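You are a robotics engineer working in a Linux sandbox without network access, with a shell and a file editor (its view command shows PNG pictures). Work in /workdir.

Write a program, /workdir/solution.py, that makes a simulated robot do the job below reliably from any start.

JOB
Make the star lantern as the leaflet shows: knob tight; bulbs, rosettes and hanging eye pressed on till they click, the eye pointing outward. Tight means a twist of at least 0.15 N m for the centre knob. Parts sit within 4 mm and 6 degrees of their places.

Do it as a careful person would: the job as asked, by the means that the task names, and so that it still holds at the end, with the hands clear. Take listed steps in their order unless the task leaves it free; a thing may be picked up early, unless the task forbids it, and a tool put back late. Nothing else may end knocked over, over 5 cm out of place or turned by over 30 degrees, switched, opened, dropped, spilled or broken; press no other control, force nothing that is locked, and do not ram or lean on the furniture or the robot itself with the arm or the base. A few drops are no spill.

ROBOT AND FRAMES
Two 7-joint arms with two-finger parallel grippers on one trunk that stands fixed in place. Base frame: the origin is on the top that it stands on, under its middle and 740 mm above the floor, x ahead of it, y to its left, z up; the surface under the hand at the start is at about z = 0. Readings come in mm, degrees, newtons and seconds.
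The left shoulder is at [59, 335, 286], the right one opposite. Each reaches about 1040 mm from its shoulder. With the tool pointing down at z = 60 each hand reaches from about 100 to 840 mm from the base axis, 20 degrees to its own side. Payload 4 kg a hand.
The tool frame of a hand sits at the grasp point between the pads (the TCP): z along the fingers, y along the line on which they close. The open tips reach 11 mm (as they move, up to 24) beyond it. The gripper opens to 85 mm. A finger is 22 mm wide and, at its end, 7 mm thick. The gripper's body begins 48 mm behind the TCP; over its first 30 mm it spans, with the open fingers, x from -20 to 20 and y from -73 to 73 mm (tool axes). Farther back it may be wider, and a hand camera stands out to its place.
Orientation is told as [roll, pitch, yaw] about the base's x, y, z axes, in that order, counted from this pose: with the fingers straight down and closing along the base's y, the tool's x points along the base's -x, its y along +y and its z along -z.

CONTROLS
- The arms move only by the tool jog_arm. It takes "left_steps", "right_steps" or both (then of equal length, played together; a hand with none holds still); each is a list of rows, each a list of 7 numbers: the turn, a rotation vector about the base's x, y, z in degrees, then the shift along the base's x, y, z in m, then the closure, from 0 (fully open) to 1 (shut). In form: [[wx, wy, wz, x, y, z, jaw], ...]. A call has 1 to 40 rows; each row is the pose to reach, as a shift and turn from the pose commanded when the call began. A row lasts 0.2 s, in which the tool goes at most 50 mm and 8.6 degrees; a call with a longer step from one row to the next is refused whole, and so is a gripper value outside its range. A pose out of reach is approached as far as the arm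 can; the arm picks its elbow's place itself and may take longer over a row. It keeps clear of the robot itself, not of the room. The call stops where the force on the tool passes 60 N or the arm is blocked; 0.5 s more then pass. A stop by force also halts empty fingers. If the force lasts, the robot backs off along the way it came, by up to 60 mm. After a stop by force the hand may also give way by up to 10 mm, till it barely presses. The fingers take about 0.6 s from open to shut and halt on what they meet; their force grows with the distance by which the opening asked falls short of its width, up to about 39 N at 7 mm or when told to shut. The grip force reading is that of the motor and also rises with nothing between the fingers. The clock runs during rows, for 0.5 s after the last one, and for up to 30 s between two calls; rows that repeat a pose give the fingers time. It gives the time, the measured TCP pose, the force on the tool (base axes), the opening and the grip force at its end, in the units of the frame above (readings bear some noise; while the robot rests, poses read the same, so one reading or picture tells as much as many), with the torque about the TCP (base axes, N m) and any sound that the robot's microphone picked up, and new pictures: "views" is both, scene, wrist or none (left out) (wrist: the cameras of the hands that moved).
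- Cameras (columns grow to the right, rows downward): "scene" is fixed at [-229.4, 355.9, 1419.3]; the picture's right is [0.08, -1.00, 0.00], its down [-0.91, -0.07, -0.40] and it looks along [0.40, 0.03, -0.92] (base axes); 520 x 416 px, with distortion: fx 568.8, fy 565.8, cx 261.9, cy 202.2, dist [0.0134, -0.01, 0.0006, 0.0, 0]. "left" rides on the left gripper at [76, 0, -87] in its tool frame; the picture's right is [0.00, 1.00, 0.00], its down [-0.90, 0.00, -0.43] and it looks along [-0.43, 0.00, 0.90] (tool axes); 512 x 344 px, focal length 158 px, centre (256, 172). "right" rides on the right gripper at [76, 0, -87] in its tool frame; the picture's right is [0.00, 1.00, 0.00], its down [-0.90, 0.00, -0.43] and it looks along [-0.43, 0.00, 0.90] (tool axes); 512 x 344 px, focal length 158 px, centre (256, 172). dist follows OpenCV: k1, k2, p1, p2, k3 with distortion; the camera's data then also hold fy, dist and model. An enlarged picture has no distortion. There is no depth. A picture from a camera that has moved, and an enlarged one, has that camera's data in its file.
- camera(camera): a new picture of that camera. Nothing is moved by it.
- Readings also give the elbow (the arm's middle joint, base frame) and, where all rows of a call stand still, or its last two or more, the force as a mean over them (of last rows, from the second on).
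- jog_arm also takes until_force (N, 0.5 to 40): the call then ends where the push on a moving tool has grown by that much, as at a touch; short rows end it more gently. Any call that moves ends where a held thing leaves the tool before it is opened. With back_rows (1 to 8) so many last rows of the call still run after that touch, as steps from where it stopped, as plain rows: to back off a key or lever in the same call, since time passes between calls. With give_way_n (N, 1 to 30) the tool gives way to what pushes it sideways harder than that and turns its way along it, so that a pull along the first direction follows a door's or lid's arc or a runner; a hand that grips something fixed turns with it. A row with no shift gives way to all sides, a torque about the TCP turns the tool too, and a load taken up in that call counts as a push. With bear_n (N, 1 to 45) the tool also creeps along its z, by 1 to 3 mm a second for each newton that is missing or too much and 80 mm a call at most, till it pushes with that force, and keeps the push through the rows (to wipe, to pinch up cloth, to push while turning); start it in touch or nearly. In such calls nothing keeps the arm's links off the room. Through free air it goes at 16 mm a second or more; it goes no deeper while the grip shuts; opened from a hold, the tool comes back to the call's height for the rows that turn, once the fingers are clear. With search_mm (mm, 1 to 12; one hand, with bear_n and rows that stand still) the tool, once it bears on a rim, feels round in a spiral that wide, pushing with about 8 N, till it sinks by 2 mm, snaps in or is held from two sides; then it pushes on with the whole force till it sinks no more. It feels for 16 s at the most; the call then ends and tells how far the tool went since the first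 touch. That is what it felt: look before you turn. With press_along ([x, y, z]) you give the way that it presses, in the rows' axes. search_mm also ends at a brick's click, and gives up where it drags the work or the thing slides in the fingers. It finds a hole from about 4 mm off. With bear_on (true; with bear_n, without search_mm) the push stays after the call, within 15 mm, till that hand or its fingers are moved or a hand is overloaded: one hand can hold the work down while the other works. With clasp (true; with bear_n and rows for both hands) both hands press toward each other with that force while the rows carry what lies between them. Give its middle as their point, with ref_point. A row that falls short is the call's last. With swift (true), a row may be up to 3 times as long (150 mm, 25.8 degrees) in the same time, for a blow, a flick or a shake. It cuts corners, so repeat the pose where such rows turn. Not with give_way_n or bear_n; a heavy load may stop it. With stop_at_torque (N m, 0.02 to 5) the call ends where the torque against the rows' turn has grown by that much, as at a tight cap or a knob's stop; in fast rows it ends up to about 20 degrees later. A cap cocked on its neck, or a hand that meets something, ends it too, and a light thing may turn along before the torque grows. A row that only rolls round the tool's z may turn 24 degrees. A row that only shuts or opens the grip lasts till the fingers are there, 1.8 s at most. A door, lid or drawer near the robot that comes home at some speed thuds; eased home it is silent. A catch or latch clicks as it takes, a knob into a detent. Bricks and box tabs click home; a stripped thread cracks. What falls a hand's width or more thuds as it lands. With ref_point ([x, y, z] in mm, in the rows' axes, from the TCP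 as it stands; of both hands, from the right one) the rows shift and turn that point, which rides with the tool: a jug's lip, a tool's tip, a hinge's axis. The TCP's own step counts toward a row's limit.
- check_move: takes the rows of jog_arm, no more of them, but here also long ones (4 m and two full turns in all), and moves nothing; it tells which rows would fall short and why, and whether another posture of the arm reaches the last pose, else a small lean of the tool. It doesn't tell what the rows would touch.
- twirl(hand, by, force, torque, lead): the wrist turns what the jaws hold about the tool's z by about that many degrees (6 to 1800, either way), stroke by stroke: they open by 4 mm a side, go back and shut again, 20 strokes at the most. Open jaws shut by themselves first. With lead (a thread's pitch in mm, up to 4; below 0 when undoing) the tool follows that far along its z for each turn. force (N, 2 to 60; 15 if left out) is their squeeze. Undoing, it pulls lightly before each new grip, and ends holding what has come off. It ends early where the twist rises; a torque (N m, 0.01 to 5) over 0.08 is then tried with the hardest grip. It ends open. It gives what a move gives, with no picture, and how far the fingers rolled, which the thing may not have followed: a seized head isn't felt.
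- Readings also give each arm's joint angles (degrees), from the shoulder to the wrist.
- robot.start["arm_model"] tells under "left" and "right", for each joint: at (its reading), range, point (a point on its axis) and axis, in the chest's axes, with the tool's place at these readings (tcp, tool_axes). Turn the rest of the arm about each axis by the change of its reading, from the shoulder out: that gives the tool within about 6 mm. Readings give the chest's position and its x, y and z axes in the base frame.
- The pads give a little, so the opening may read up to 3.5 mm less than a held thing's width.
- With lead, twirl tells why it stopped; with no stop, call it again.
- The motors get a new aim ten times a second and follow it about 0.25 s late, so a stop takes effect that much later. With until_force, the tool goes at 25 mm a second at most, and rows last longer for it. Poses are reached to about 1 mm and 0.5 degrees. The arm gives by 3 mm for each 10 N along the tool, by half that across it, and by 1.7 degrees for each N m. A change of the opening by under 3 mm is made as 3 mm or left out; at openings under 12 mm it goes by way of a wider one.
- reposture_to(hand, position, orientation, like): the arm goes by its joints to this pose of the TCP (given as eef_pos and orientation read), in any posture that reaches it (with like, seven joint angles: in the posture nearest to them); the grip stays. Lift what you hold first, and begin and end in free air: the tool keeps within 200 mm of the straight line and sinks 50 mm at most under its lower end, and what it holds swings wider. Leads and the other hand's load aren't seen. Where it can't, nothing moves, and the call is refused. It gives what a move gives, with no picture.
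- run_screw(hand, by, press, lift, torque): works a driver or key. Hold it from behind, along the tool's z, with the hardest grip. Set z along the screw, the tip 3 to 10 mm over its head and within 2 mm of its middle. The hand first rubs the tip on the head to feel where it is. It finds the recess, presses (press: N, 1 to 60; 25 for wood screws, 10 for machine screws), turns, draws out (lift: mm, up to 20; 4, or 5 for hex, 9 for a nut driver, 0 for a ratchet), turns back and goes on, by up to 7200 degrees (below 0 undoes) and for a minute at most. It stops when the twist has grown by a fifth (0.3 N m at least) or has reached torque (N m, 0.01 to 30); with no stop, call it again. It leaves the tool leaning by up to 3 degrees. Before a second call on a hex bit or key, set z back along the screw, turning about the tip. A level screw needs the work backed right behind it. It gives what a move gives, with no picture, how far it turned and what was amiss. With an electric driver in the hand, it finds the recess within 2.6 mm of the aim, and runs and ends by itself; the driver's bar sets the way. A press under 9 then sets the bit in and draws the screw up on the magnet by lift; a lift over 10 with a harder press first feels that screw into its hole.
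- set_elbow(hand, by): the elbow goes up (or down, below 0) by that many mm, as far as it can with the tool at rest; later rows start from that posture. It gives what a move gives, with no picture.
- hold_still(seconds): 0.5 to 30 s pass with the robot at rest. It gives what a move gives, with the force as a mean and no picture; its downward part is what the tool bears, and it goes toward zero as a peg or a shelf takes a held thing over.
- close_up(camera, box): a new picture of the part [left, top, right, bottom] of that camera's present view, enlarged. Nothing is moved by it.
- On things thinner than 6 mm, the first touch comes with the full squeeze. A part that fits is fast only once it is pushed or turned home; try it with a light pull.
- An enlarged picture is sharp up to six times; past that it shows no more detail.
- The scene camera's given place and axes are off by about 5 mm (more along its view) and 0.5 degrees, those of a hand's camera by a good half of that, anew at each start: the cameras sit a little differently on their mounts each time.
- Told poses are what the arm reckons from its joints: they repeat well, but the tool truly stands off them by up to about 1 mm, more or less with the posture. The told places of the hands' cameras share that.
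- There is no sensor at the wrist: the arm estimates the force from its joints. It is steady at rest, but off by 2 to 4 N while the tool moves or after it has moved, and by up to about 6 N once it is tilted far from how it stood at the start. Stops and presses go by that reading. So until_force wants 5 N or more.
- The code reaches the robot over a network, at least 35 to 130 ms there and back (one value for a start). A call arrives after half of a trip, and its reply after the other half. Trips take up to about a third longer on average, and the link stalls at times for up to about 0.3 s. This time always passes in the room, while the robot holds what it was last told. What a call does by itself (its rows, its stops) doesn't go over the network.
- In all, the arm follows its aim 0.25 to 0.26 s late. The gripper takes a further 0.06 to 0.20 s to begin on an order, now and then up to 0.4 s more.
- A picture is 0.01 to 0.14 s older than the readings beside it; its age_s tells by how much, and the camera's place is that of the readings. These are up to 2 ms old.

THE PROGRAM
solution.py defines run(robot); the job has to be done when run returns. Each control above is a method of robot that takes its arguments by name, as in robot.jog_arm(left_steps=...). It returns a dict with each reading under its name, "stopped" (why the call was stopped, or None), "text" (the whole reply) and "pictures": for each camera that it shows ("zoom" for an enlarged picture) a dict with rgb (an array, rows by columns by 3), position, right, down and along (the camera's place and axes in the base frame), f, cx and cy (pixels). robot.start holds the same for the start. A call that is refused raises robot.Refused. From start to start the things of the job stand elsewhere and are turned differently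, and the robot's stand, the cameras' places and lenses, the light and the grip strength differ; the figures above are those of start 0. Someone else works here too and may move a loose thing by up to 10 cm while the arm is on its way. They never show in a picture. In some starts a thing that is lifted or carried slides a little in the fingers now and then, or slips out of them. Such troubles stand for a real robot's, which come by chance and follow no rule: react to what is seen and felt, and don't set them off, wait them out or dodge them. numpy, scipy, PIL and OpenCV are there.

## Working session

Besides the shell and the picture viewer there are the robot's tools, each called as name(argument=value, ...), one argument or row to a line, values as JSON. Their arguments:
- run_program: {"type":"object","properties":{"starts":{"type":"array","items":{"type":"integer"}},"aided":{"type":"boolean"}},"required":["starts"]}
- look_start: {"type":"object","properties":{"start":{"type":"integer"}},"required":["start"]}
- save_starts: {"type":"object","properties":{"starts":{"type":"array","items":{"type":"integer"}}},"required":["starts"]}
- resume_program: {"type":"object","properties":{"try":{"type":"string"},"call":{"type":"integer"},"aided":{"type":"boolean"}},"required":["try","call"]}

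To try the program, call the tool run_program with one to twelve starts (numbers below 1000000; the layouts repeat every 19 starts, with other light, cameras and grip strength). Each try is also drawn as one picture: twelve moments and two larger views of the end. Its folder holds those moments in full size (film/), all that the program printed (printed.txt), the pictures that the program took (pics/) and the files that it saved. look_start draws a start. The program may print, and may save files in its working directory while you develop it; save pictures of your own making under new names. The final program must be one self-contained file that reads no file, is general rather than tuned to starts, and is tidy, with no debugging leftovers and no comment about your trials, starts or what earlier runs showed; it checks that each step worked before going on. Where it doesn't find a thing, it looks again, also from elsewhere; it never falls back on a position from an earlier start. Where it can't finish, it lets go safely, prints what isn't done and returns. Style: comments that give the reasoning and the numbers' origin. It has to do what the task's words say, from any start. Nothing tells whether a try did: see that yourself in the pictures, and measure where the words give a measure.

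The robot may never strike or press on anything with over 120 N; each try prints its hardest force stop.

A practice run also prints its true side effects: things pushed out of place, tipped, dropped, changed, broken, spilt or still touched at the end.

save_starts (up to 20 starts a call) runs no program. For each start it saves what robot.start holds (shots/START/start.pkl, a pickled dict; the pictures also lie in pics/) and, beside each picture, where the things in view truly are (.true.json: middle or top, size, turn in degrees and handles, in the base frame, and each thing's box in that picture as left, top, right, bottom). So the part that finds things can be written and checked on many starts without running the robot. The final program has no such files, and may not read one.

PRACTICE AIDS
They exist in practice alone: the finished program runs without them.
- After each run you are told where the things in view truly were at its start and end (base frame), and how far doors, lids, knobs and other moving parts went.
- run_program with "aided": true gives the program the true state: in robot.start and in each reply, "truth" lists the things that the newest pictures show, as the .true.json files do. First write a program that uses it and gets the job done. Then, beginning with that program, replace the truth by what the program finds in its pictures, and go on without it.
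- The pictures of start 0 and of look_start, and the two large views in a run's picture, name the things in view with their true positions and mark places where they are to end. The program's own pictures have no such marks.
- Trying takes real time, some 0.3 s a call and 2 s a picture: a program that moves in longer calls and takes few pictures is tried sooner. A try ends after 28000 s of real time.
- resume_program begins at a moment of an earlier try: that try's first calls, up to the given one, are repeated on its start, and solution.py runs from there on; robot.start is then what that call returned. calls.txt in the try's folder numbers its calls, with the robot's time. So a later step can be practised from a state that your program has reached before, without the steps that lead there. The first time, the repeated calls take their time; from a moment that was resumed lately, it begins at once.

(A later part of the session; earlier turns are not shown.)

```bash
cd /workdir; cat src/i_work.py
```

```text
# ---------------------------------------------------------------------------------------------
# Moving about and keeping track of things
# ---------------------------------------------------------------------------------------------

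# Camera stations as bearing, distance and twist from a shoulder. Between them they see round the
# fingers and the robot's posts. The first is out of the other arm's way, and the idle hand waits there.
STATIONS = [(55, 390, 0), (20, 390, 75), (20, 390, -100), (-30, 400, 0)]
CLOSER_STATIONS = [(25, 560, 0), (-10, 520, 60), (-10, 480, -90), (-45, 520, 0), (-45, 360, -90), (30, 330, 90)]
SURVEY_HEIGHT = Table.TALL + 20


@dataclass
class Load:
    hand: Hand
    kind: Kind
    pinch: Pinch
    width: float      # the opening as it read when the fingers had closed
    held: np.ndarray  # the part in the tool's frame

    @property
    def slipped(self):
        return abs(self.hand.width - self.width) > 3

    @property
    def pose(self):
        return self.hand.pose @ self.held

    @property
    def bodies(self):
        return bodies_of(moved(self.pose, self.kind.shape))


class Workplace:
    """The two hands and what is known of the table, the frame and the loose parts."""

    def __init__(self, robot):
        self.robot = robot
        self.hands = [Hand(robot, "left"), Hand(robot, "right")]
        self.table = Table()
        self.frame = None
        self.mounted = []
        self.loose = {kind: [] for kind in KINDS}
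        # The kinds of which a part has been dropped or knocked, and so may lie any way up.
        self.upset = set()
        self.load = None

    def lantern(self):
        """The frame with all that is on it so far."""
        return FRAME + [piece for kind, seat in self.mounted for piece in moved(seat, kind.looks)]

    def lantern_outline(self):
        """The lantern as seen against the table; only the tab keeps its colour."""
        return FRAME[:1] + dyed("solid", bodies_of(self.lantern()[1:]))

    def lantern_bodies(self, seen_from):
        return bodies_of(moved(inverse(seen_from) @ self.frame, self.lantern()))

    def restack(self):
        self.table.stack(bodies_of(moved(levelled(self.frame), self.lantern())))

    def mislay(self, kind, point):
        """Notes that the part in work has been dropped or knocked about there."""
        self.upset.add(kind)
        self.loose[kind][:1] = [np.array([*point[:2], 10])]

    def check_load(self):
        if self.load and self.load.slipped:
            raise Setback("it slipped in the fingers")

    def check_move(self, reply):
        self.check_load()
        if reply["stopped"]:
            raise Setback("the arm was stopped on its way")

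    def swing_along(self, hand, way, joints):
        """Goes by the joints where rows can't; False if that is refused.

        The legs are short and a little higher than the way, because the tool strays between their ends.
        """
        _, _, swung, gone = np.linalg.norm(np.diff(way, axis=0)[:, :3], axis=1).sum(0)
        legs = math.ceil(max(np.abs(joints - hand.joints).max() / 90, gone / 130, math.degrees(swung) / 35, 1))
        for leg, posture in enumerate(np.linspace(hand.joints, joints, legs + 1)[1:], 1):
            try:
                self.check_move(hand.swing_to(shift(z=40) @ way[(len(way) - 1) * leg // legs], posture))
            except self.robot.Refused:
                return False
        return True

    def reach(self, hand, goal, opening=None):
        """Goes up, across and down to the goal; False if the arm can't."""
        balls, step = hand_balls(hand.width), 40
        if self.load and self.load.hand is hand:
            corners = carry(self.load.held, self.load.kind.corners)
            balls, step = np.vstack([balls, [(*corner, 0, 10) for corner in corners[::len(corners) // 30 + 1]]]), 25
        postures, strains = hand.postures(goal)
        for joints in postures[strains.argsort()[:3]]:
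            way = way_over(self.table, hand, goal, joints, balls)
            intrusions = self.table.intrusion(way, balls)
            if intrusions.max() > max(1, intrusions[0] + 0.1):
                continue
            hand.parked = False
            if way[0, 2, 3] > hand.aim[2, 3] + 2:
                self.check_move(hand.move(way[0], step=30))
            # An arm that can't go on down from the goal, or roll there, has been wound against its stops.
            spare = [shift(z=-30) @ goal @ turn(z=roll) for roll in (0, 50, -50)]
            if hand.can_follow([*way[::len(way) // 30 + 1], way[-1], goal, *spare]):
                self.check_move(hand.follow(way, step))
            elif not self.swing_along(hand, way, joints):
                continue
            if opening:
                hand.set_opening(opening)
            self.check_move(hand.move(goal, step=25, rest=1))
            if length(hand.pose[:3, 3] - goal[:3, 3]) < 4:
                return True
        return False

    def bring(self, hand, goal, opening):
        """Where the arm can't get to the goal as it stands, it may from the easy pose in front of it."""
        hand.shunned.append(goal)
        if not (self.reach(hand, goal, opening)
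                or self.reach(hand, hand.station(0, 350, 0, 160)) and self.reach(hand, goal, opening)):
            raise Setback("the arm couldn't reach")
        hand.shunned.pop()

    def park(self, hand):
        if not hand.parked:
            self.bring(hand, hand.station(*STATIONS[0], SURVEY_HEIGHT), FULL_OPENING)
            hand.parked = True

    def travel(self, hand, goal, opening=None):
        """Brings the hand to the goal, and the other out of its way."""
        for other in self.hands:
            if other is not hand:
                self.park(other)
        self.bring(hand, goal, opening)

    def go_over(self, point, distance, hands, earlier=(), angle=30):
        """Brings a camera over the point, if possible at that angle to the earlier views. Gives its hand."""
        choices = []
        for hand, lean in itertools.product(hands, (CAMERA_LEAN, 5, 45, -10, 60, -25)):
            poses = viewpoints(hand, point, distance, lean)
            cost = effort(self.table, hand, poses, hand_balls(FULL_OPENING))
            # The hand that can reach down there is likely to be the one that takes the part.
            cost += abs(lean - CAMERA_LEAN) / 50 + 0.5 * hand.parked
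            cost += 0.7 * min(hand.strain(viewpoints(hand, point, 130, 0)).min(), 1)
            for view in earlier:
                between = np.degrees(np.arccos(np.clip((poses @ hand.camera)[:, :3, 2] @ view.eye[:3, 2], -1, 1)))
                cost += 4 * np.maximum(1 - between / angle, 0)
            choices.append((cost.min(), hand, poses[cost.argmin()]))
        _, hand, pose = min(choices, key=lambda choice: choice[0])
        self.travel(hand, pose, None if self.load else FULL_OPENING)
        return hand

    def look_from(self, stations, height):
        """Views from those of the stations that have room for the hand."""
        views = []
        for hand in sorted(self.hands, key=lambda hand: hand.parked):
            for station in stations:
                goal = hand.station(*station, height)
                if effort(self.table, hand, goal, hand_balls(FULL_OPENING)) < 2:
                    self.travel(hand, goal, FULL_OPENING)
                    views.append(hand.look())
        return views

    def single_out(self, kind, view):
        """Makes such parts stand out in the view even where they lie on or beside the lantern."""
        view.overlook(moved(self.frame, self.lantern()), dict(kind.shape))
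        return view

    def first_survey(self):
        """Maps the table from above all that may stand on it."""
        for hand in self.hands:
            hand.move(at_height(hand.aim, SURVEY_HEIGHT))
        views = self.look_from(STATIONS, SURVEY_HEIGHT)
        self.frame, score = max((match(view, dyed("wood", WHEEL), [flat_pose(*view.eye[:2, 3], yaw)
                                                                   for yaw in range(0, 72, 9)], 500)
                                 for view in views), key=lambda found: found[1])
        if score < 0.35:
            raise Setback("the frame isn't in sight")
        parts = [(point, kind.size) for kind in KINDS for point in self.note_sightings(kind, views)]
        self.table.draw(views, self.frame, parts, [np.zeros(3), *(hand.shoulder for hand in self.hands)])
        self.restack()

    def note_sightings(self, kind, views):
        """Lists the likeliest places of such parts, three more than there are. Gives those without the three."""
        places = []
        for point, _ in sorted((seen for view in views for seen in sightings(view, kind)), key=lambda seen: -seen[1]):
            if self.table.is_open(point) and all(length(point - other) > kind.size / 2 for other in places):
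                places.append(point)
        missing = sum(own is kind for own, _ in STEPS[len(self.mounted):])
        self.loose[kind] = places[:missing + 3]
        return places[:missing]

    def fit_frame(self, view):
        """Measures the frame; False if it isn't where it was.

        Its height and tilt are fitted too: that takes up the arm's own errors in this posture.
        The rim fits however the frame is turned, so a poor fit is tried again from other headings.
        """
        def fit(guess):
            guess = levelled(guess)
            return fit_pose(view, self.lantern_outline(), guess, guess, (8, 8, 1.5, 0.4, 0.4, 4), (10, 5, 2.5, 1.2, 1))

        best, best_share = fit(self.frame)
        for yaw in (3, -3, 6, -6, 9, -9) if best_share < 0.97 else ():
            pose, share = fit(self.frame @ turn(z=yaw))
            if share > best_share + 0.02:
                best, best_share = pose, share
        if abs(heading(inverse(self.frame) @ best)) > 0.7:
            best, best_share = fit(best)
        if best_share > 0.6:
            self.frame = best
        return best_share > 0.6

    def look_past_load(self, hand):
        return hand.look(hidden=self.load.bodies if self.load else ())

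    def find_frame(self, hands, headings=range(-36, 37, 6)):
        """Seeks the frame from above, within reach of someone's push from where it last was. Gives the view."""
        views, last = [], self.frame
        for _ in range(3):
            views.append(self.look_past_load(self.go_over(last[:3, 3], 330, hands, views)))
            guesses = [levelled(last) @ turn(z=yaw) for yaw in headings]
            self.frame, _ = match(views[-1], self.lantern_outline(), guesses, 140)
            if self.fit_frame(views[-1]):
                self.table.renew(views[-1], self.frame, self.lantern_bodies(np.eye(4)))
                self.restack()
                return views[-1]
        self.frame = last
        raise Setback("the frame isn't in sight")

    def calibrate(self, hand):
        """Finds how the camera sits on the hand: seen from several sides, the frame must stay in one place."""
        line = self.frame[:3, 3] - hand.shoulder * [1, 1, 0]
        point = self.frame[:3, 3] + unit(line) * (np.clip(length(line), 380, 480) - length(line))
        views = []
        for lean in (45, 0):
            poses = viewpoints(hand, point, 240, lean)
            costs = effort(self.table, hand, poses, hand_balls(FULL_OPENING))
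            poses = poses[costs <= max(0.35, np.sort(costs)[4])]
            poses = poses[np.argsort(hand.postures(poses)[0][:, 0, 6] * (1 if lean else -1))]
            for goal in poses[[0, len(poses) // 2, -1]]:
                with contextlib.suppress(Setback):
                    self.travel(hand, goal)
                    views.append(hand.look())
        if len(views) < 4:
            raise Setback("the arm couldn't reach")
        frame = levelled(self.frame)
        # The mounts are told to be off by about 3 mm and 0.3 degrees.
        x, share = fit_outlines(
            views, self.lantern_outline(),
            lambda x: [inverse(view.told @ nudge(x[3:])) @ frame @ flat_pose(*x[:3]) for view in views],
            (8, 8, 4, 3, 3, 3, 0.4, 0.4, 0.4), (10, 6, 4, 2, 1, 1))
        if share < 0.7:
            raise Setback("the frame has moved")
        hand.mount, self.frame = nudge(x[3:]), frame @ flat_pose(*x[:3])

    def measure_lying(self, view, kind, guess):
        """The exact pose of a part that lies close to the guess, or None."""
        pivot = shift(*kind.middle(guess))
        pose, share = fit_pose(view, kind.solid, guess, pivot, (6, 6, 0.01, 0.01, 0.01, 10), (7, 4, 2, 1.5))
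        return pose if share > 0.5 else None

    def lies_free(self, kind, pose):
        """Whether the part lies on the table as it was delivered, clear of the lantern."""
        return kind.lies_flat(pose) and not self.table.support[self.table.cell(carry(pose, kind.skin[0]))].any()

    def measure_fallen(self, view, kind, point):
        """The pose of a part that may lie any way up and on anything, from this view and two more; or None."""
        views = [view]
        for _ in range(2):
            hand = self.go_over(point, 220, self.hands, views, 50)
            views.append(self.single_out(kind, hand.look(point, kind.size + 80)))
        self.restack()
        part = FallenPart(views, kind, point, moved(self.frame, self.lantern()), self.table)
        pose, merit = part.measure(self.frame @ STEPS[len(self.mounted)][1])
        # On the lantern much of it blends in; on the open table a poor fit is some other thing.
        if merit < (0.6 if apart(pose, self.frame) < 190 else 0.9):
            return None
        return kind.laid_flat(pose) if self.lies_free(kind, pose) else pose

    def identify(self, view, kind, place):
        """The pose of the part that this close view shows at that place, or None."""
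        guess, score = locate(view, kind, place, 20)
        if kind in self.upset:
            return self.measure_fallen(view, kind, kind.middle(guess)) if score > 0.25 else None
        return self.measure_lying(view, kind, guess) if score > 0.55 else None

    def inspect(self, kind, point):
        """The pose of the part at or, if it has been moved or has rolled, near that point; or None."""
        views, around_it = [], 300 if kind in self.upset else 150
        for _ in range(2):
            hand = self.go_over(point, 260, self.hands, views)
            views.append(hand.look())
            if length(point[:2] - self.frame[:2, 3]) < 220:
                self.fit_frame(views[-1])
            self.single_out(kind, views[-1])
            others = [place for place, _ in sorted(sightings(views[-1], kind), key=lambda seen: -seen[1])
                      if 15 < length(place - point) < around_it and self.table.is_open(place)
                      and all(length(place - known) > 25 for known in self.loose[kind])]
            for place, view in [(place, hand.look(place, kind.size + 70)) for place in [point, *others[:2]]]:
                pose = self.identify(self.single_out(kind, view), kind, place)
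                if pose is not None:
                    ignored = bodies_of(moved(pose, kind.shape)) + self.lantern_bodies(np.eye(4))
                    self.table.renew(views[-1], self.frame, ignored)
                    self.restack()
                    return pose
        return None

    def find(self, kind):
        """The pose of a loose part of that kind: at the places noted, else after a new look all round."""
        for stations, height in (None, None), (STATIONS, SURVEY_HEIGHT), (CLOSER_STATIONS, 170):
            if stations:
                views = [self.find_frame(self.hands), *self.look_from(stations, height)]
                self.note_sightings(kind, [self.single_out(kind, view) for view in views])
            while self.loose[kind]:
                place = self.loose[kind].pop(0)
                pose = self.inspect(kind, place) if self.table.is_open(place) else None
                if pose is not None:
                    middle = kind.middle(pose)
                    self.loose[kind] = [middle] + [place for place in self.loose[kind] if length(place - middle) > 15]
                    return pose
        self.upset.add(kind)
        raise Setback("it isn't in sight")
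```

```bash
cd /workdir; cat src/g_parts.py; cat dev.py | head -120
```

```text
# ---------------------------------------------------------------------------------------------
# The parts, and finding them in a picture
# ---------------------------------------------------------------------------------------------

@dataclass
class Pinch:
    point: tuple  # what the pads close on, from a level pose under the middle of the lying part
    yaw: float    # 0 to close across the part, 90 along it
    width: float  # of the part there
    depth: float  # how far the pads may reach below the point
    behind: bool = False  # the part is wider further along, so the tool mustn't lean over it
    all_round: bool = False  # the fingers can come from below as well, when the part has fallen over


@dataclass(eq=False)
class Kind:
    name: str
    shape: list        # in its colours
    lying: np.ndarray  # its pose on the table, from a level pose under its middle
    size: float        # across, on the table
    turns: int         # in how many ways it is the same, turned about its own z
    pinches: list      # it is set in with the first; the others get it out of a tight place
    mouth: float       # how high over its seat it first meets socket, post or peg
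    rest: float        # how high over its seat it rests before it is pressed or screwed home
    lean: float = 36   # how far the tool may lean while it is set in
    clicks: bool = False  # it is a push fit
    gilt: bool = False    # its border and its handle have the frame's colour
    rights: float = 65    # from up to this tilt it falls back on its base
    rests: tuple = ()     # the tilts at which a round part can lie; the last but one is on its shoulder

    @property
    def upright(self):
        return self.lying[2, 2] > 0.5

    @property
    def solid(self):
        """The shape as seen against the bare table; only a bulb's two ends need their colours."""
        return dyed("solid", bodies_of(self.shape)) if self.upright else self.shape

    @property
    def looks(self):
        return [self.shape[0], ("wood", self.shape[1][1])] if self.gilt else self.shape

    @cached_property
    def corners(self):
        return np.vstack(bodies_of(self.shape))

    @cached_property
    def skin(self):
        return skin_of(self.looks)

    def before(self, background):
        """The shape as seen before these bodies: a gilt border shows only where the table is behind it."""
        return dyed(None, background) + self.solid if self.gilt else self.shape

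    def middle(self, pose):
        return carry(pose, (self.corners.min(0) + self.corners.max(0)) / 2)

    def tilt(self, pose):
        """How far the pose is from the way in which the part normally lies."""
        return abs(math.degrees(math.acos(np.clip(pose[2, 2], -1, 1)) - math.acos(self.lying[2, 2])))

    def lies_flat(self, pose):
        tops = [[corners[:, 2].max() for corners in bodies_of(moved(at, self.shape))] for at in (pose, self.lying)]
        return self.tilt(pose) < 20 and np.abs(np.diff(tops, axis=0)).max() < 5

    def laid_flat(self, pose):
        flat = turn(z=heading(pose @ inverse(self.lying))) @ self.lying
        return shift(*(self.middle(pose) - self.middle(flat))[:2]) @ flat

    def variants(self, pose):
        return np.array([pose @ turn(z=360 * k / self.turns) for k in range(self.turns)])

    def jaws(self, pinch):
        """The pinch as a pose in the part's frame, with the closing line along y."""
        return inverse(self.lying) @ shift(*pinch.point) @ turn(z=pinch.yaw)

    def grips(self, pinch, fallen=False):
        """Tool poses in the part's frame. A leaning pad dips a corner, which is put at the pinch's depth."""
        pads = []
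        for lean in (0, 20, -20, 35, -35) if self.upright else (0, 20, -20, 35, -35, 55):
            sine, cosine = abs(math.sin(math.radians(lean))), math.cos(math.radians(lean))
            from_side = min(11.0, 0.7 * pinch.depth / max(sine, 1e-6))
            pads.append((lean, math.copysign(11 - from_side, lean), (pinch.depth - from_side * sine) / cosine))
        if fallen and pinch.all_round:
            pads += [(lean, 0, 4.5) for lean in range(45, 316, 15)]
        grips = [tool_at(pinch.point, pinch.yaw + yaw, lean) @ shift(aside, 0, from_tip - tip_reach(pinch.width))
                 for lean, aside, from_tip in pads for yaw in (0, 180)]
        return inverse(self.lying) @ np.array([grip for grip in grips if not pinch.behind or grip[0, 2] > -0.1])


def star_point(colour):
    """It is taken across its handle, along it, or by the plate's side corners."""
    pinches = [Pinch((6, 0, 16), 0, 12, 5.5), Pinch((16.6, 0, 16), 90, 38.2, 5.5),
               Pinch((-32.7, 0, 5), 0, 69.4, 3.8, all_round=True)]
    return Kind(colour + " point", dyed(colour, POINT), shift(x=-21), 136, 1, pinches, 12.9, 0, gilt=True)


YELLOW_POINT, RED_POINT, GREEN_POINT = (star_point(colour) for colour in ("yellow", "red", "green"))
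# A bulb lies on its side and has to stand: the tool leans one way to take it, the other to set it in.
BULB = Kind("bulb", dyed("green", STEM) + dyed("white", GLASS), shift(-5, 0, 8.5) @ turn(y=90), 37, 24,
            [Pinch((8.5, 0, 8.5), 0, 16.9, 7), Pinch((-18, 0, 7.5), 0, 7.7, 6, behind=True),
             Pinch((0, 0, 8), 90, 36.2, 6.5)], 13.0, 1.2, lean=56, clicks=True)
CENTRE_FLOWER = Kind("flower", dyed("pink", FLOWER), shift(), 75, 10,
                     [Pinch((0, 0, 9.5), 0, 37, 4.2), Pinch((0, 0, 3), 0, 73, 1.8, all_round=True)], 23.0, 0)
# The knob is set on with an upright tool, which can turn it straight away.
CENTRE_KNOB = Kind("knob", dyed("gold", KNOB), shift(), 27, 24,
                   [Pinch((0, 0, 7), 0, 26.9, 4.5, all_round=True)], 10.0, 7.2, lean=1,
                   rights=40, rests=(0, 90, 112, 180))
WHITE_ROSETTE = Kind("rosette", dyed("white", ROSETTE), shift(), 39, 24,
                     [Pinch((0, 0, 8), 0, 38, 5.7, all_round=True)], 9.1, 1.1, clicks=True,
                     rights=50, rests=(0, 87, 132, 180))
HANGING_EYE = Kind("eye", dyed("blue", EYE), shift(x=-12), 43, 1,
                   [Pinch((-15, 0, 8), 0, 18.1, 5.8, all_round=True),
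                    Pinch((0, 0, 4.5), 90, 42.4, 3.3, all_round=True)], 9.1, 1.1, clicks=True)

# The leaflet's steps: each part with its seat on the frame. The flower shows a notch to the yellow point.
STEPS = [(kind, turn(z=angle) @ shift(60.8, 0, 7.9)) for kind, angle in
         [(YELLOW_POINT, 0), (RED_POINT, 72), (RED_POINT, -72), (GREEN_POINT, 144), (GREEN_POINT, -144)]]
STEPS += [(BULB, turn(z=angle) @ shift(60.8, 0, 20.8)) for angle in (0, 72, -72, 144, -144)]
STEPS += [(CENTRE_FLOWER, turn(z=18) @ shift(z=16.7)), (CENTRE_KNOB, shift(z=30))]
STEPS += [(WHITE_ROSETTE, turn(z=angle) @ shift(148, 0, 7.9)) for angle in (36, -36, 108, -108, 180)]
STEPS += [(HANGING_EYE, shift(167.2, 0, 7.7))]
KINDS = list(dict.fromkeys(kind for kind, _ in STEPS))


def locate(view, kind, point, radius):
    """The part's pose near that point of the table, whichever way it is turned, and the match's score."""
    headings = np.arange(0, 360 / kind.turns if kind.upright else 360, 15)
    return match(view, kind.solid, [flat_pose(*point[:2], yaw) @ kind.lying for yaw in headings], radius)


class FallenPart:
    """A part that may lie any way up and on anything, seen from several sides round a point."""

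    def __init__(self, views, kind, point, lantern, table):
        self.views, self.kind, self.point, self.table = views, kind, point, table
        self.centred = shift(*-kind.middle(np.eye(4)))
        width = max(np.ptp(kind.corners[:, 1]), 27)
        self.evidence = [{colour: view.evidence(lantern, colour, width, point) for colour in dict(kind.looks)}
                         for view in views]
        self.screens = [np.zeros(view.size, np.uint8) for view in views]
        for (view, screen), corners in itertools.product(zip(views, self.screens), low_first(bodies_of(lantern))):
            view.paint(screen, corners, int(corners[:, 2].max()))

    def rest(self, turns, middles):
        """For many poses: the points of the part's skin, its gap to what is below, and if that is bare table."""
        points = carry(self.centred, self.kind.skin[0]) @ np.swapaxes(turns, 1, 2) + middles[:, None]
        below = self.table.support[self.table.cell(points)]
        return points, (points[..., 2] - below).min(1), ~below.any(1)

    def judge(self, turns, middles):
        """For many poses: the sum of the evidence that the part covers, the area covered, and a doubt.

        Evidence and area are 1 for an average silhouette. The doubt is 1 for a part that floats or
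        is sunk in something, and 1 more for a round part that would roll over.
        """
        _, normals, colours = self.kind.skin
        points, gaps, on_table = self.rest(turns, middles)
        total = area = 0
        for view, evidence, screen in zip(self.views, self.evidence, self.screens):
            pixels, found = view.project(points), np.zeros(points.shape[:2])
            for colour, image in evidence.items():
                found[:, colours == colour] = sample(image, pixels[:, colours == colour])
            # Something higher on the lantern may hide it.
            found = np.where(sample(screen, pixels) > points[..., 2] + 3, np.maximum(found, 0), found)
            facing = np.maximum(np.einsum("nj,njk->nk", unit(view.eye[:3, 3] - middles), turns) @ normals.T, 0)
            facing *= 4 / len(self.views)
            total, area = total + (found * facing).mean(1), area + facing.mean(1)
        doubt = np.clip((np.abs(gaps) - 1) / 6, 0, 1)
        if self.kind.rests:
            tilts = np.degrees(np.arccos(np.clip(turns[:, 2, 2], -1, 1)))
            doubt += on_table * np.clip((np.abs(tilts[:, None] - self.kind.rests).min(1) - 2) / 12, 0, 1)
        return total, area, doubt

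    def search(self, count=6000, brood=40):
        """The pose that covers the most evidence: the best of many random ones, improved in ever smaller steps."""
        def scores(turns, middles):
            total, _, doubt = self.judge(turns, middles)
            return total - 0.2 * doubt

        chance = np.random.default_rng(0)
        turns = Rotation.from_quat(chance.normal(size=(count, 4))).as_matrix()
        # Half of them lie nearly flat.
        wobbles = Rotation.from_rotvec(chance.normal(0, 10, (count, 3)), degrees=True).as_matrix()
        turns[::2] = (wobbles @ spin(2, chance.uniform(0, 2 * np.pi, count)) @ self.kind.lying[:3, :3])[::2]
        middles = self.point + chance.normal(0, 5 + self.kind.size / 10, (count, 3))
        middles[:, 2] -= self.rest(turns, middles)[1]
        best = np.argsort(-scores(turns, middles))
        for stage, size in enumerate(np.geomspace(1, 0.1, 16)):
            parents = np.repeat(best[:max(6, int(80 * 0.82 ** stage))], brood)
            steps = chance.normal(0, size, (len(parents), 6)) * chance.uniform(0.2, 1, (len(parents), 1))
            steps[::brood] = 0
            twists = Rotation.from_rotvec(steps[:, 3:] * 400 / self.kind.size ** 0.7, degrees=True).as_matrix()
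            turns, middles = twists @ turns[parents], middles[parents] + 5 * steps[:, :3]
            found = scores(turns, middles).reshape(-1, brood)
            best = (found.argmax(1) + brood * np.arange(len(found)))[np.argsort(-found.max(1))]
        pose = shift(*middles[best[0]])
        pose[:3, :3] = turns[best[0]]
        return pose @ self.centred

    def refine(self, guess, spread, reaches):
        """The pose near the guess that fits the edges best, and its merit, which is 1.7 at the most."""
        pivot = shift(*self.kind.middle(guess))
        after = inverse(pivot) @ guess
        # Each posture puts its camera off by a millimetre or so, hence two more numbers for each view.
        x, share = fit_outlines(
            self.views, self.kind.solid,
            lambda x: [shift(*x[6 + 2 * k:8 + 2 * k]) @ view.inward @ pivot @ nudge(x) @ after
                       for k, view in enumerate(self.views)],
            [spread] * 3 + [3.7 * spread] * 3 + [1, 1] * len(self.views), reaches)
        pose = pivot @ nudge(x) @ after
        total, area, doubt = np.ravel(self.judge(pose[None, :3, :3], self.kind.middle(pose)[None]))
        # Outlines hardly tell a flat part's top from its bottom, but it mostly lands upright.
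        merit = share + 0.7 * total / area - 0.1 * doubt - self.kind.tilt(pose) / 3500 * (not self.kind.rests)
        return pose, merit if total > 0.2 * area else 0.0

    def measure(self, seat):
        """Its pose and the merit. The search finds the place; how it is turned there shows best at its edges."""
        kind, found = self.kind, self.search()
        pivot = shift(*kind.middle(found))

        def cover(guess):
            return sum(match(view, kind.solid, [guess], 4)[1] for view in self.views)

        guesses = [found @ inverse(self.centred) @ turn(y=180) @ self.centred]
        for tilt in (0, 30, 60, 90, 115, 135, 180):
            yaws = range(0, 360, 20) if tilt % 180 or kind.turns == 1 else [0]
            rolls = range(0, 360, 90) if tilt % 180 and kind.turns == 1 else [0]
            guesses += sorted((pivot @ turn(z=yaw) @ turn(y=tilt) @ turn(z=roll) @ self.centred
                               for yaw in yaws for roll in rolls), key=cover)[-2:]
        fits = [self.refine(guess, 4, (7, 5, 3, 2, 1.2)) for guess in guesses] + [self.refine(found, 0.3, (2, 1.2))]
        if length(kind.middle(seat) - kind.middle(found)) < 25:
            # A part that has dropped on to its seat rightly seems to be sunk in it.
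            pose, merit = self.refine(seat, 0.3, (2, 1.2))
            fits.append((pose, merit + 0.1))
        return max(fits, key=lambda fit: fit[1])


def sightings(view, kind):
    """The middles and scores of the picture's patches that have the part's size, shape and colour."""
    lying = moved(kind.lying, kind.shape)
    places = []
    # Gloss breaks up a patch of colour, and a solid patch merges with a neighbour's: try both sorts.
    for colour in dict.fromkeys(colour for colour, _ in [*dyed("solid", [None]), *lying]):
        bodies = [corners for own, corners in lying if colour in (own, "solid")]
        patches = ndimage.binary_closing(view.masks[colour] & (view.blind == 0)).astype(np.uint8)
        _, labels, stats, middles = cv2.connectedComponentsWithStats(patches)
        for label in np.flatnonzero(stats[1:, cv2.CC_STAT_AREA] >= 8) + 1:
            point = view.at_height(middles[label], 8)
            if length(point[:2] - view.eye[:2, 3]) > 1.5 * view.eye[2, 3]:
                continue
            due = view.silhouette(corners + [*point[:2], 0] for corners in bodies).sum()
            if (0.2 * due < stats[label, cv2.CC_STAT_AREA] < 1.6 * due
                    and any(view.masks[own][labels == label].any() for own in dict(lying))
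                    and all(length(point - other) > kind.size / 4 for other in places)):
                places.append(point)
    found = []
    for point in places:
        pose, score = locate(view, kind, point, kind.size / 2.5)
        inside = view.silhouette(bodies_of(moved(pose, kind.shape))) > 0
        # Holes, gilt and gloss leave about half of a part's face in its colour.
        if score > 0.25 and view.masks[kind.shape[-1][0]][inside].sum() > 0.3 * inside.sum():
            found.append((kind.middle(pose), score))
    return found


import glob,pickle,os,sys,json,types,time
from mont import mont
for f in sorted(glob.glob('/workdir/src/[a-y]*.py')): exec(compile(open(f).read(),f,'exec'))
np.set_printoptions(precision=2,suppress=True,linewidth=160)
def ld(d,n): return pickle.load(open(glob.glob(f'/workdir/runs/{d}/{n}.pkl' if os.path.isdir(f'/workdir/runs/{d}') else f'/workdir/runs/{d}*/{n}.pkl')[0],'rb'))
def draw(view,shape,pose,k=1,im=None):
    if im is None: im=cv2.resize(np.clip(view.rgb[:,:,::-1],0,255).astype(np.uint8),None,fx=k,fy=k,interpolation=cv2.INTER_CUBIC)
    ic=inverse(view.eye)@pose
    p,n,c=outline(view,shape,ic,3.0)
    if len(p)==0: return im
    px=view.to_pixels(carry(ic,p)); o=find_edges(view,px,n,c,3)
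    for q,oo in zip(px,o):
        col=(0,0,255) if not np.isfinite(oo) else (0,255,0) if abs(oo)<1.2 else (0,255,255)
        cv2.circle(im,tuple(np.round(((q+.5)*k-.5)*8).astype(int)),int(5*k),col,-1,shift=3)
    return im
def fit_dims(views,make,d0,placing,nx,reaches=(3,2,1,1,.7),ds=3.0,xs=None):
    """joint fit of dims and poses; samples are re-expressed on the vertices by nearest segment"""
    from scipy.optimize import least_squares
    d=np.array(d0,float); x=np.zeros(nx); xs=np.full(nx,10.) if xs is None else np.array(xs,float)
    for reach in reaches:
        M=[]
        sh=make(d); shs=[make(d+e*0.01) for e in np.eye(len(d))]
        V=np.vstack([c for _,c in sh]); dV=np.stack([(np.vstack([c for _,c in s])-V)/0.01 for s in shs],-1)
        for v,ic in zip(views,placing(x)):
            p,n,c=outline(v,sh,ic,3.0)
            if not len(p): M.append(None); continue
            # find supporting vertex pairs
            A=[];B=[];o=0
            for _,cn in sh:
                r=cv2.convexHull(v.to_pixels(carry(ic,cn)).astype(np.float32),returnPoints=False)[:,0]; A+=list(r+o); B+=list(np.roll(r,-1)+o); o+=len(cn)
            A=np.array(A);B=np.array(B); E=V[B]-V[A]
            t=np.clip(((p[:,None]-V[A])*E).sum(-1)/np.maximum((E*E).sum(-1),1e-9),0,1); k=np.linalg.norm(V[A]+t[...,None]*E-p[:,None],axis=-1).argmin(1); t=t[np.arange(len(p)),k]
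            dp=dV[A[k]]*(1-t)[:,None,None]+dV[B[k]]*t[:,None,None]
            s=carry(ic,p); px=v.to_pixels(s); off=find_edges(v,px,n,c,int(np.clip(reach*v.f/np.median(s[:,2]),3,60))); ok=np.isfinite(off)
            M.append((p[ok],dp[ok],n[ok],((px*n).sum(1)+off)[ok]))
        def res(y):
            return np.concatenate([(v.to_pixels(carry(ic,m[0]+m[1]@(y[nx:]-d)))*m[2]).sum(1)-m[3] for v,ic,m in zip(views,placing(y[:nx]),M) if m]+[(y[nx:]-d0)/ds,y[:nx]/xs])
        y=np.r_[x,d]
        for it in range(4):
            e=res(y); w=1/np.sqrt(1+(e/max(1,reach*1.5))**2)/3; w[-len(y):]=1
            r=least_squares(lambda y:res(y)*w,y,max_nfev=3); y=r.x
        x=y[:nx]; d=y[nx:]; r.fun=res(y)
    print('n',len(r.fun),'median px',np.median(np.abs(r.fun)))
    return x,d
def pose_of(r,side):
    p=shift(*r[side+'_eef_pos']); p[:3,:3]=Rotation.from_euler('xyz',r[side+'_orientation'],degrees=True).as_matrix()@DOWN[:3,:3]; return p
def view_of(d,n,side,mount=np.eye(4),gains=(1,1,1)):
    p=ld(d,n); T=pose_of(p['reply'],side)
    return View(p,mount,gains,[carry(T,b) for b in finger_bodies(p['reply'][side+'_gripper_width'])]),T
def shade(v,im=None):
    if im is None: im=np.clip(v.rgb[:,:,::-1]*1.3,0,255).astype(np.uint8).copy()
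    cv2.drawContours(im,cv2.findContours(cv2.resize(v.blind,im.shape[1::-1]),cv2.RETR_LIST,cv2.CHAIN_APPROX_NONE)[0],-1,(255,0,255),1); return im
ML=nudge([-3.29,-1.72,0.08,0.09,0.16,-0.07]); MR=nudge([-1.18,-0.3,2.08,0.02,0.14,0.08])
def classes(v):
    im=np.zeros((*v.size,3),np.uint8)
    for n,c in dict(solid=(128,0,128),table=(90,60,30),white=(255,255,255),wood=(60,110,160),gold=(0,170,200),yellow=(0,255,255),green=(0,200,0),red=(0,0,255),pink=(200,120,255),blue=(255,80,0)).items(): im[v.masks[n]]=c
    im[v.blind>0]//=3
    return im

def start_of(n): return pickle.load(open(f'/workdir/shots/{n%19}/start.pkl','rb'))
def truth_of(n):
    out={}
    for f in glob.glob(f'/workdir/shots/{n%19}/pics/*.true.json'):
        for t in json.load(open(f))['things']: out[(t['name'],tuple(t['centre']))]=t
    return list(out.values())
def survey_of(run,n):
    s=start_of(n); vs=[]
    for f in sorted(glob.glob(f'/workdir/runs/{run}_start{n}/[lr][0-9].pkl')):
        nm=os.path.basename(f)[:-4]; side='left' if nm[0]=='l' else 'right'
        vs.append(view_of(f'{run}_start{n}',nm,side,np.eye(4),Hand(types.SimpleNamespace(start=s),side).gains)[0])
    return vs

def pv(run,n,hide_load=False):
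    """view + record of a picture saved by the dev build"""
    p=pickle.load(open(f'/workdir/runs/{run}/p{int(n):04d}.pkl','rb')); p['rgb']=cv2.imdecode(p['rgb'],-1)
    T=pose_of(p['reply'],p['side']); p['T']=T
    hid=[carry(T,b) for b in finger_bodies(p['reply'][p['side']+'_gripper_width'])]
    KN={k.name:k for k in KINDS}
    p['mounted']=[(KN[a],b) for a,b in p.get('mounted',[])]
    if p.get('load'):
        p['load']=(KN[p['load'][0]],p['load'][1])
        if hide_load: hid+=bodies_of(moved(T@p['load'][1],p['load'][0].shape))
    return View(p,p.get('mount',np.eye(4)),p.get('gains',np.ones(3)),hid),p
def raw(v): return np.clip(v.rgb[:,:,::-1],0,255).astype(np.uint8).copy()
def show(run,ns,cols=3,cls=False,size=(512,344)):
    ims=[]
    for n in ns:
        v,p=pv(run,n); im=raw(v); cv2.putText(im,str(n),(3,14),0,.5,(0,255,255),1); ims.append(im)
        if cls: ims.append(classes(v))
    mont(ims,cols,size=size)
def lantern(p):
    parts=[carry(seat,b) for k,seat in p['mounted'] for b in bodies_of(k.shape)]
    return [("red", TAB), *dyed("solid", WHEEL + STUDS + parts)]
def wire(v,im,bodies,col=(0,255,255),k=1):
    for b in bodies:
        if carry(v.inward,b)[:,2].min()<15: continue
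        h=cv2.convexHull(np.round(((v.project(b)+.5)*k-.5)*8).astype(np.int32)); cv2.polylines(im,[h],True,col,1,cv2.LINE_AA,3)
    return im
def pics(run,a=0,b=9999): return [n for n in sorted(int(os.path.basename(f)[1:5]) for f in glob.glob(f'/workdir/runs/{run}/p*.pkl')) if a<=n<=b]
def things(p):
    tr=p['truth']; return (tr['things'] if isinstance(tr,dict) else tr) or []
def job_of(p):
    j=Job.__new__(Job); j.frame=p['frame']; j.mounted=p['mounted']; return j
def event(run,n,kind):
    """the three views of the ANYWAY fit that ended at picture n, and the true thing"""
    import re
    line=[l for l in open(f'/workdir/runs/{run}/log.txt') if f'p{n:04d} ANYWAY' in l][0]
    mid=np.array(re.findall(r'\[([^]]*)\]',line)[0].split(),float)
    ns=pics(run,n-40,n); c=[]
    for m in ns[:-2]:
        v,p=pv(run,m)
        if v.f>170: c.append((length(v.project(mid)-[256,172]),m))
    near=[m for d,m in c if d<130]; first=near[-1] if near else min(c)[1]
    vs=[]
    for m in (first,*ns[-2:]):
        v,p=pv(run,m); vs.append(job_of(p).single_out(kind,v))
    word=kind.name.split()[-1]
    t=min([t for t in things(p) if word in t['name']],key=lambda t:length(t['centre']-mid),default=None)
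    return vs,mid,t,p
KN={k.name:k for k in KINDS}
```

```bash
cd /workdir; cat src/d_view.py
```

```text
# ---------------------------------------------------------------------------------------------
# Pictures
# ---------------------------------------------------------------------------------------------

# In the plane (log red/green, log blue/green) each colour lies on a ray from the origin; shade
# leaves it in place and gloss moves it inward. Each entry is the ray's range of angles and the
# least and the greatest distance, once the table's blue has been balanced to TABLE_TINT.
TINTS = {
    "red": (-20, 12, 0.16, 9),
    "pink": (10, 50, 0.2, 9),
    "purple": (50, 95, 0.3, 9),
    "blue": (95, 152, 0.33, 9),
    "glossy blue": (95, 126, 0.17, 9),
    "table": (115, 192, 0.0, 0.42),
    "green": (197, 235, 0.12, 9),
    "wood": (250, 320, 0.14, 9),
    "gold": (250, 289, 0.3, 9),
    "yellow": (262, 286, 0.45, 9),
}
# The gold of the knob is also seen in the wood and in the yellow point.
LOOKALIKES = {"gold": ("wood", "yellow")}
TABLE_TINT = np.array([0.835, 1.0, 1.145])


class View:
    """A picture with its camera. `eye` is the camera's pose (x right, y down, z along)."""

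    def __init__(self, picture, mount, gains, hidden=()):
        self.told = np.eye(4)
        axes = np.array([picture["right"], picture["down"], picture["along"]], float).T
        self.told[:3, :3] = Rotation.from_matrix(axes).as_matrix()
        self.told[:3, 3] = picture["position"]
        self.eye = self.told @ mount
        self.inward = inverse(self.eye)
        self.f = float(picture["f"])
        # The told centre counts from the picture's corner, array indices from a pixel's middle.
        self.centre = np.array([picture["cx"], picture["cy"]], float) - 0.5
        self.rgb = cv2.GaussianBlur(picture["rgb"].astype(np.float32), (0, 0), 0.7) * np.float32(gains)
        self.size = self.rgb.shape[:2]
        self.masks = colour_masks(self.rgb)
        self.blind = self.silhouette(hidden)

    def to_pixels(self, in_camera):
        return self.centre + self.f * in_camera[..., :2] / np.maximum(in_camera[..., 2:], 1.0)

    def project(self, points):
        return self.to_pixels(carry(self.inward, points))

    def at_height(self, pixels, z):
        """The points at height z that these pixels show."""
        flat = (np.asarray(pixels, float) - self.centre) / self.f
        rays = np.concatenate([flat, np.ones_like(flat[..., :1])], -1) @ self.eye[:3, :3].T
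        return self.eye[:3, 3] + rays * (z - self.eye[2, 3]) / np.minimum(rays[..., 2:], -1e-3)

    def paint(self, canvas, points, value):
        """Fills the outline of the convex body with these corners."""
        points = in_front(self.inward, points)
        if len(points):
            fill_hull(canvas, self.project(points), value)

    def silhouette(self, bodies):
        canvas = np.zeros(self.size, np.uint8)
        for corners in bodies:
            self.paint(canvas, corners, 1)
        return canvas

    def scale(self, point):
        """Pixels for a millimetre at that point."""
        return self.f / max(carry(self.inward, point)[2], 15.0)

    def overlook(self, shape, colours):
        """Lets the shape count as bare table, except where something of these colours lies before it."""
        scale = self.scale(self.at_height(np.array(self.size[::-1]) / 2, 0))

        def covered_by(wanted):
            canvas = np.zeros(self.size, np.uint8)
            for own, corners in shape:
                self.paint(canvas, corners, int(wanted(own)))
            return cv2.dilate(canvas, brush(3 * scale)) > 0

        covered, thing = covered_by(bool), np.zeros(self.size, np.uint8)
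        for colour in colours:
            alike = covered_by((colour, *LOOKALIKES.get(colour, ())).__contains__)
            # Opening drops pale fringes along edges or, from the gold, the points' borders and handles.
            kept = cv2.morphologyEx((self.masks[colour] & ~alike).astype(np.uint8), cv2.MORPH_OPEN,
                                    brush(scale * (6.5 if colour == "gold" else 1)))
            self.masks[colour][covered] = kept[covered]
            thing |= kept
        # Closing takes in gilt and gloss.
        thing = cv2.morphologyEx(thing, cv2.MORPH_CLOSE, brush(9 * scale))[covered] > 0
        self.masks["solid"][covered], self.masks["table"][covered] = thing, ~thing

    def evidence(self, background, colour, width, point):
        """How each pixel speaks for (1) or against (-1) a thing of that colour and width near the point.

        What looks as the background should speaks against it, unless it has the same colour. On the
        lantern any other colour counts half, since glossy things mirror it. Shadows don't count.
        """
        masks, scale = colour_masks(self.rgb), self.scale(point)
        value = self.rgb.max(-1)
        if masks["table"].any():
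            masks["table"] &= value > 0.7 * np.median(value[masks["table"]])
        names, canvas = ["table", *dict(background)], np.zeros(self.size, np.uint8)
        for own, corners in background:
            self.paint(canvas, corners, names.index(own))
        explained, alike = np.zeros((2, *self.size), bool)
        for number, name in enumerate(names):
            due = cv2.dilate((canvas == number).astype(np.uint8), brush(2 * scale)) > 0
            explained |= due & masks[name]
            alike |= due & (name in (colour, *LOOKALIKES.get(colour, ())))

        def small(mask):
            """A patch much wider than the thing is a leaflet, or gloss."""
            closed = cv2.morphologyEx(mask.astype(np.uint8), cv2.MORPH_CLOSE, brush(2 * scale))
            core = cv2.distanceTransform(closed, cv2.DIST_L2, 5) > (width / 2 + 6) * scale
            return mask & (cv2.distanceTransform((~core).astype(np.uint8), cv2.DIST_L2, 5) > (width / 2 + 9) * scale)

        weights = np.select([(self.blind > 0) | (masks[colour] & alike), small(masks[colour]), explained,
                             small(masks["solid"] & ~explained) & (canvas > 0)], [0, 1, -1, 0.5], 0)
        return cv2.GaussianBlur(weights.astype(np.float32), (0, 0), 0.8 * scale)


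def brush(radius):
    return cv2.getStructuringElement(cv2.MORPH_ELLIPSE, (2 * round(radius) + 1,) * 2)


def colour_masks(rgb):
    """Where the picture shows each of TINTS, "white", or any "solid" thing rather than the table."""
    logs, value = np.log(rgb + 4), rgb.max(-1)
    redness, blueness = logs[..., 0] - logs[..., 1], logs[..., 2] - logs[..., 1]
    angle, strength = np.degrees(np.arctan2(blueness, redness)), np.hypot(redness, blueness)
    # Deep shadow takes on the colour of the room, so dark places have to show more of their own.
    doubt = 5 / (value + 1)
    masks = {name: ((angle - low) % 360 < high - low) & (strength > least + doubt) & (strength < most)
             for name, (low, high, least, most) in TINTS.items()}
    pale = blueness - redness < 0.11
    masks["white"] = pale & (strength < 0.3) & (value > 35)
    masks["blue"] |= masks.pop("glossy blue")
    masks["table"] &= ~pale & ~masks["blue"]
    masks["solid"] = np.any([found for name, found in masks.items() if name != "table"], 0) | (pale & (value > 35))
    return masks


def table_gains(view):
    """Factors for red, green and blue that undo the colour cast of a camera that is over the table.

    The commonest colour below it, short of the leaflets, is the table's.
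    """
    points = view.at_height(np.moveaxis(np.indices(view.size)[::-1], 0, -1), 0)
    below = (np.linalg.norm(points[..., :2] - view.eye[:2, 3], axis=-1) < 250) & (points[..., 0] < 540)
    colours = view.rgb[below & (view.blind == 0)] + 4
    ratios = np.log(colours / colours[:, 1:2])
    common = np.median(ratios, 0)
    for spread in (0.2, 0.1, 0.05):
        common = np.average(ratios, 0, np.exp(-((ratios - common) ** 2).sum(1) / spread ** 2) + 1e-9)
    return TABLE_TINT / np.exp(common)


def in_front(in_camera, corners):
    """The corners of what is left of a convex body when it is cut off 15 mm before the camera."""
    depth = carry(in_camera, corners)[:, 2] - 15
    ahead = depth > 0
    part = (depth[ahead, None] / (depth[ahead, None] - depth[~ahead]))[..., None]
    cuts = corners[ahead, None] * (1 - part) + corners[~ahead] * part
    return np.vstack([corners[ahead], cuts.reshape(-1, 3)])


def fill_hull(canvas, pixels, value):
    corners = np.clip(np.round(pixels * 8), -2e5, 2e5).astype(np.int32)
    cv2.fillConvexPoly(canvas, cv2.convexHull(corners), value, shift=3)


def sample(image, pixels):
    """The image at these (column, row) places, an array n x m x 2, interpolated."""
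    places = pixels.astype(np.float32)
    return cv2.remap(image, places[..., 0], places[..., 1], cv2.INTER_LINEAR, borderMode=cv2.BORDER_REPLICATE)


def outline(view, shape, in_camera, spacing):
    """Points on the borders that the shape's colours should have in the picture.

    Gives the points (shape's frame), their outward normals (picture) and their colours.
    """
    colours = sorted({colour for colour, _ in shape}, key=str)
    canvas = np.zeros(view.size, np.uint8)
    points, normals, labels = [np.zeros((0, 3))], [np.zeros((0, 2))], [np.zeros(0, int)]
    for colour, corners in shape:
        corners = in_front(in_camera, corners)
        pixels = view.to_pixels(carry(in_camera, corners))
        if len(pixels) == 0 or (pixels.max(0) < 0).any() or (pixels.min(0) > view.size[::-1]).any():
            continue
        label = colours.index(colour) + 1 if colour else 255
        fill_hull(canvas, pixels, label)
        ring = cv2.convexHull(pixels.astype(np.float32), returnPoints=False)[:, 0]
        after = np.roll(ring, -1)
        sides = pixels[after] - pixels[ring]
        spans = np.maximum(np.linalg.norm(sides, axis=1), 1e-6)
        ends = np.cumsum(spans)
        along = np.arange(spacing / 2, ends[-1], spacing)
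        side = np.searchsorted(ends, along)
        part = 1 - (ends[side] - along) / spans[side]
        # Equal steps in the picture are unequal ones on an edge that runs into the distance.
        near, far = (carry(in_camera, corners[end[side]])[:, 2] for end in (ring, after))
        part = (part * near / (part * near + (1 - part) * far))[:, None]
        points.append(corners[ring[side]] * (1 - part) + corners[after[side]] * part)
        normals.append(sides[side][:, ::-1] * [1, -1] / spans[side, None])
        labels.append(np.full(len(side), label))
    points, normals, labels = np.vstack(points), np.vstack(normals), np.concatenate(labels)
    canvas[view.blind > 0] = 255
    pixels = view.to_pixels(carry(in_camera, points))
    keep = (labels < 255) & (pixels > 5).all(1) & (pixels < np.array(view.size[::-1]) - 6).all(1)
    points, normals, labels, pixels = points[keep], normals[keep], labels[keep], pixels[keep]
    solid = colours.index("solid") + 1 if "solid" in colours else -1
    for step in (-2.0, 2.5, 4.0):
        column, row = np.round(pixels + step * normals).astype(int).T
        there = canvas[row, column]
        borders = (there == 0) | ((there != labels) & (there != 255) & (labels != solid))
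        keep = there == labels if step < 0 else borders
        points, normals, labels, pixels = points[keep], normals[keep], labels[keep], pixels[keep]
    return points, normals, np.array(colours, object)[labels - 1]


def find_edges(view, pixels, normals, colours, reach):
    """How far along each normal its colour really ends (NaN where it doesn't within reach)."""
    steps = np.arange(-reach - 5, reach + 6, dtype=float)
    lines = pixels[:, None] + steps[None, :, None] * normals[:, None]
    inside = np.zeros(lines.shape[:2], np.float32)
    for colour in set(colours):
        inside[colours == colour] = sample(view.masks[colour].astype(np.float32), lines[colours == colour])
    drop = ndimage.correlate1d(inside, np.array([1, 1, 1, 0, -1, -1, -1]) / 3.0, axis=1, mode="nearest")
    drop[sample(view.blind.astype(np.float32), lines) > 0] = 0
    score = np.where(np.abs(steps) <= reach, drop - 0.25 * np.abs(steps) / reach, -1)
    rows, best = np.arange(len(pixels)), score.argmax(1)
    # The mask's border depends on its thresholds; the steepest change of colour near it doesn't.
    fine = np.arange(-3.0, 3.01, 0.5)
    lines = pixels[:, None] + (steps[best, None] + fine)[..., None] * normals[:, None]
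    profile = sample(view.rgb, lines)
    slope = np.linalg.norm(profile[:, 4:] - profile[:, :-4], axis=2) / np.sqrt(
        profile[:, 2:-2].sum(2) + 20)
    weight = np.maximum(slope - 0.75 * slope.max(1, keepdims=True), 0) + 1e-9
    offsets = steps[best] + (weight * fine[2:-2]).sum(1) / weight.sum(1)
    return np.where(drop[rows, best] > 0.6, offsets, np.nan)


def fit_outlines(views, shape, placing, spread, reaches):
    """Finds the numbers x for which the shape's outline lies best on the pictures' edges.

    placing(x) lists the shape's pose in each camera; x = 0 is the first guess and `spread` says
    how far off each number may be. Edges are sought within each of `reaches` (mm) in turn.
    Also gives the share of the outline that then lies on an edge.
    """
    spread = np.asarray(spread, float)
    x = np.zeros(len(spread))
    share = 0.0
    for reach in reaches:
        matches, total = [], 0
        for view, in_camera in zip(views, placing(x)):
            points, normals, colours = outline(view, shape, in_camera, 3.0)
            total += len(points)
            if len(points) == 0:
                matches.append((points, normals, np.zeros(0), np.zeros(0)))
                continue
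            seen = carry(in_camera, points)
            pixels, scale = view.to_pixels(seen), view.f / np.median(seen[:, 2])
            window = int(np.clip(reach * scale, 3, 70))
            offsets = find_edges(view, pixels, normals, colours, window)
            found = np.isfinite(offsets)
            goal = ((pixels * normals).sum(1) + offsets)[found]
            matches.append((points[found], normals[found], goal, np.full(found.sum(), max(window / 5, 0.8))))
        slack = np.concatenate([match[3] for match in matches])
        if len(slack) < 12:
            return x, 0.0

        def misfit(trial):
            return np.concatenate([
                (view.to_pixels(carry(in_camera, points)) * normals).sum(1) - goal
                for view, in_camera, (points, normals, goal, _) in zip(views, placing(trial), matches)])

        for _ in range(4):
            error = misfit(x)
            slopes = np.stack([(misfit(x + step) - error) / 0.01 for step in np.eye(len(x)) * 0.01], 1)
            # Neighbouring points err together, so each counts as if it were 3 pixels unsure.
            weight = 1 / (1 + (error / slack) ** 2) ** 2 / 3.0 ** 2
            normal = slopes.T @ (slopes * weight[:, None]) + np.diag(spread ** -2)
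            x = x - np.linalg.solve(normal, slopes.T @ (weight * error) + x / spread ** 2)
        share = float((np.abs(misfit(x)) < 4 * slack).sum()) / total
    return x, share


def fit_pose(view, shape, guess, pivot, spread, reaches):
    """The shape's pose and the share of its outline that fits.

    `spread` is for shifts along and turns about the axes of the pose `pivot`.
    """
    before, after = view.inward @ pivot, inverse(pivot) @ guess
    x, share = fit_outlines([view], shape, lambda x: [before @ nudge(x) @ after], spread, reaches)
    return pivot @ nudge(x) @ after, share


def match(view, shape, guesses, radius):
    """The guess whose silhouette best covers its colours when slid by up to `radius` mm.

    Gives it, so slid along the table, and a score that is 1 for a full cover with bare table all
    round. Coarse, but unlike a fit it needs no close first guess.
    """
    corners = np.vstack(bodies_of(shape))
    scale = view.scale(carry(guesses[0], corners.mean(0)))
    # Some 70 pixels across the shape are enough to tell its heading.
    shrink = min(1.0, 70 / (np.ptp(corners, axis=0).max() * scale))
    reach = max(2, round(radius * scale * shrink))
    colours = sorted({colour for colour, _ in shape})
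    seen = np.array([view.project(carry(guess, corners)) for guess in guesses])
    seen = (np.clip(seen, -1000, 1500) + 0.5) * shrink - 0.5
    origin = np.floor(seen.min((0, 1))) - 5
    width, height = (seen.max((0, 1)) + 7 - origin).astype(int)

    def window(mask):
        """What the fingers hide or the picture cuts off counts half."""
        image = cv2.resize(np.where(view.blind, np.float32(0.5), mask), None, fx=shrink, fy=shrink,
                           interpolation=cv2.INTER_AREA)
        return cv2.warpAffine(image, np.column_stack([np.eye(2), reach - origin]),
                              (width + 2 * reach, height + 2 * reach), borderValue=0.5)

    images = [window(~view.masks["table"]), *(window(view.masks[colour]) for colour in colours)]
    ends = np.cumsum([len(body) for _, body in shape])
    best, best_score = guesses[0], -1.0
    for guess, pixels in zip(guesses, seen):
        canvas = np.zeros((height, width), np.uint8)
        for (colour, _), body in zip(shape, np.split(pixels - origin, ends)):
            fill_hull(canvas, body, colours.index(colour) + 1)
        # Colours bleed by a pixel, so the rim that has to be bare begins beyond that.
        rim = (cv2.dilate(canvas, np.ones((9, 9))) > 0) & (cv2.dilate(canvas, np.ones((3, 3))) == 0)
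        areas = [(rim, -1.0), *((canvas == k + 1, 1 / len(colours)) for k in range(len(colours)))]
        scores = sum(cv2.matchTemplate(image, area.astype(np.float32), cv2.TM_CCORR) * (weight / max(area.sum(), 1))
                     for image, (area, weight) in zip(images, areas))
        _, score, _, place = cv2.minMaxLoc(scores)
        if score > best_score:
            middle = carry(guess, corners.mean(0))
            there = view.at_height(view.project(middle) + (np.array(place) - reach) / shrink, middle[2])
            best, best_score = shift(*(there - middle)) @ guess, score
    return best, best_score
```

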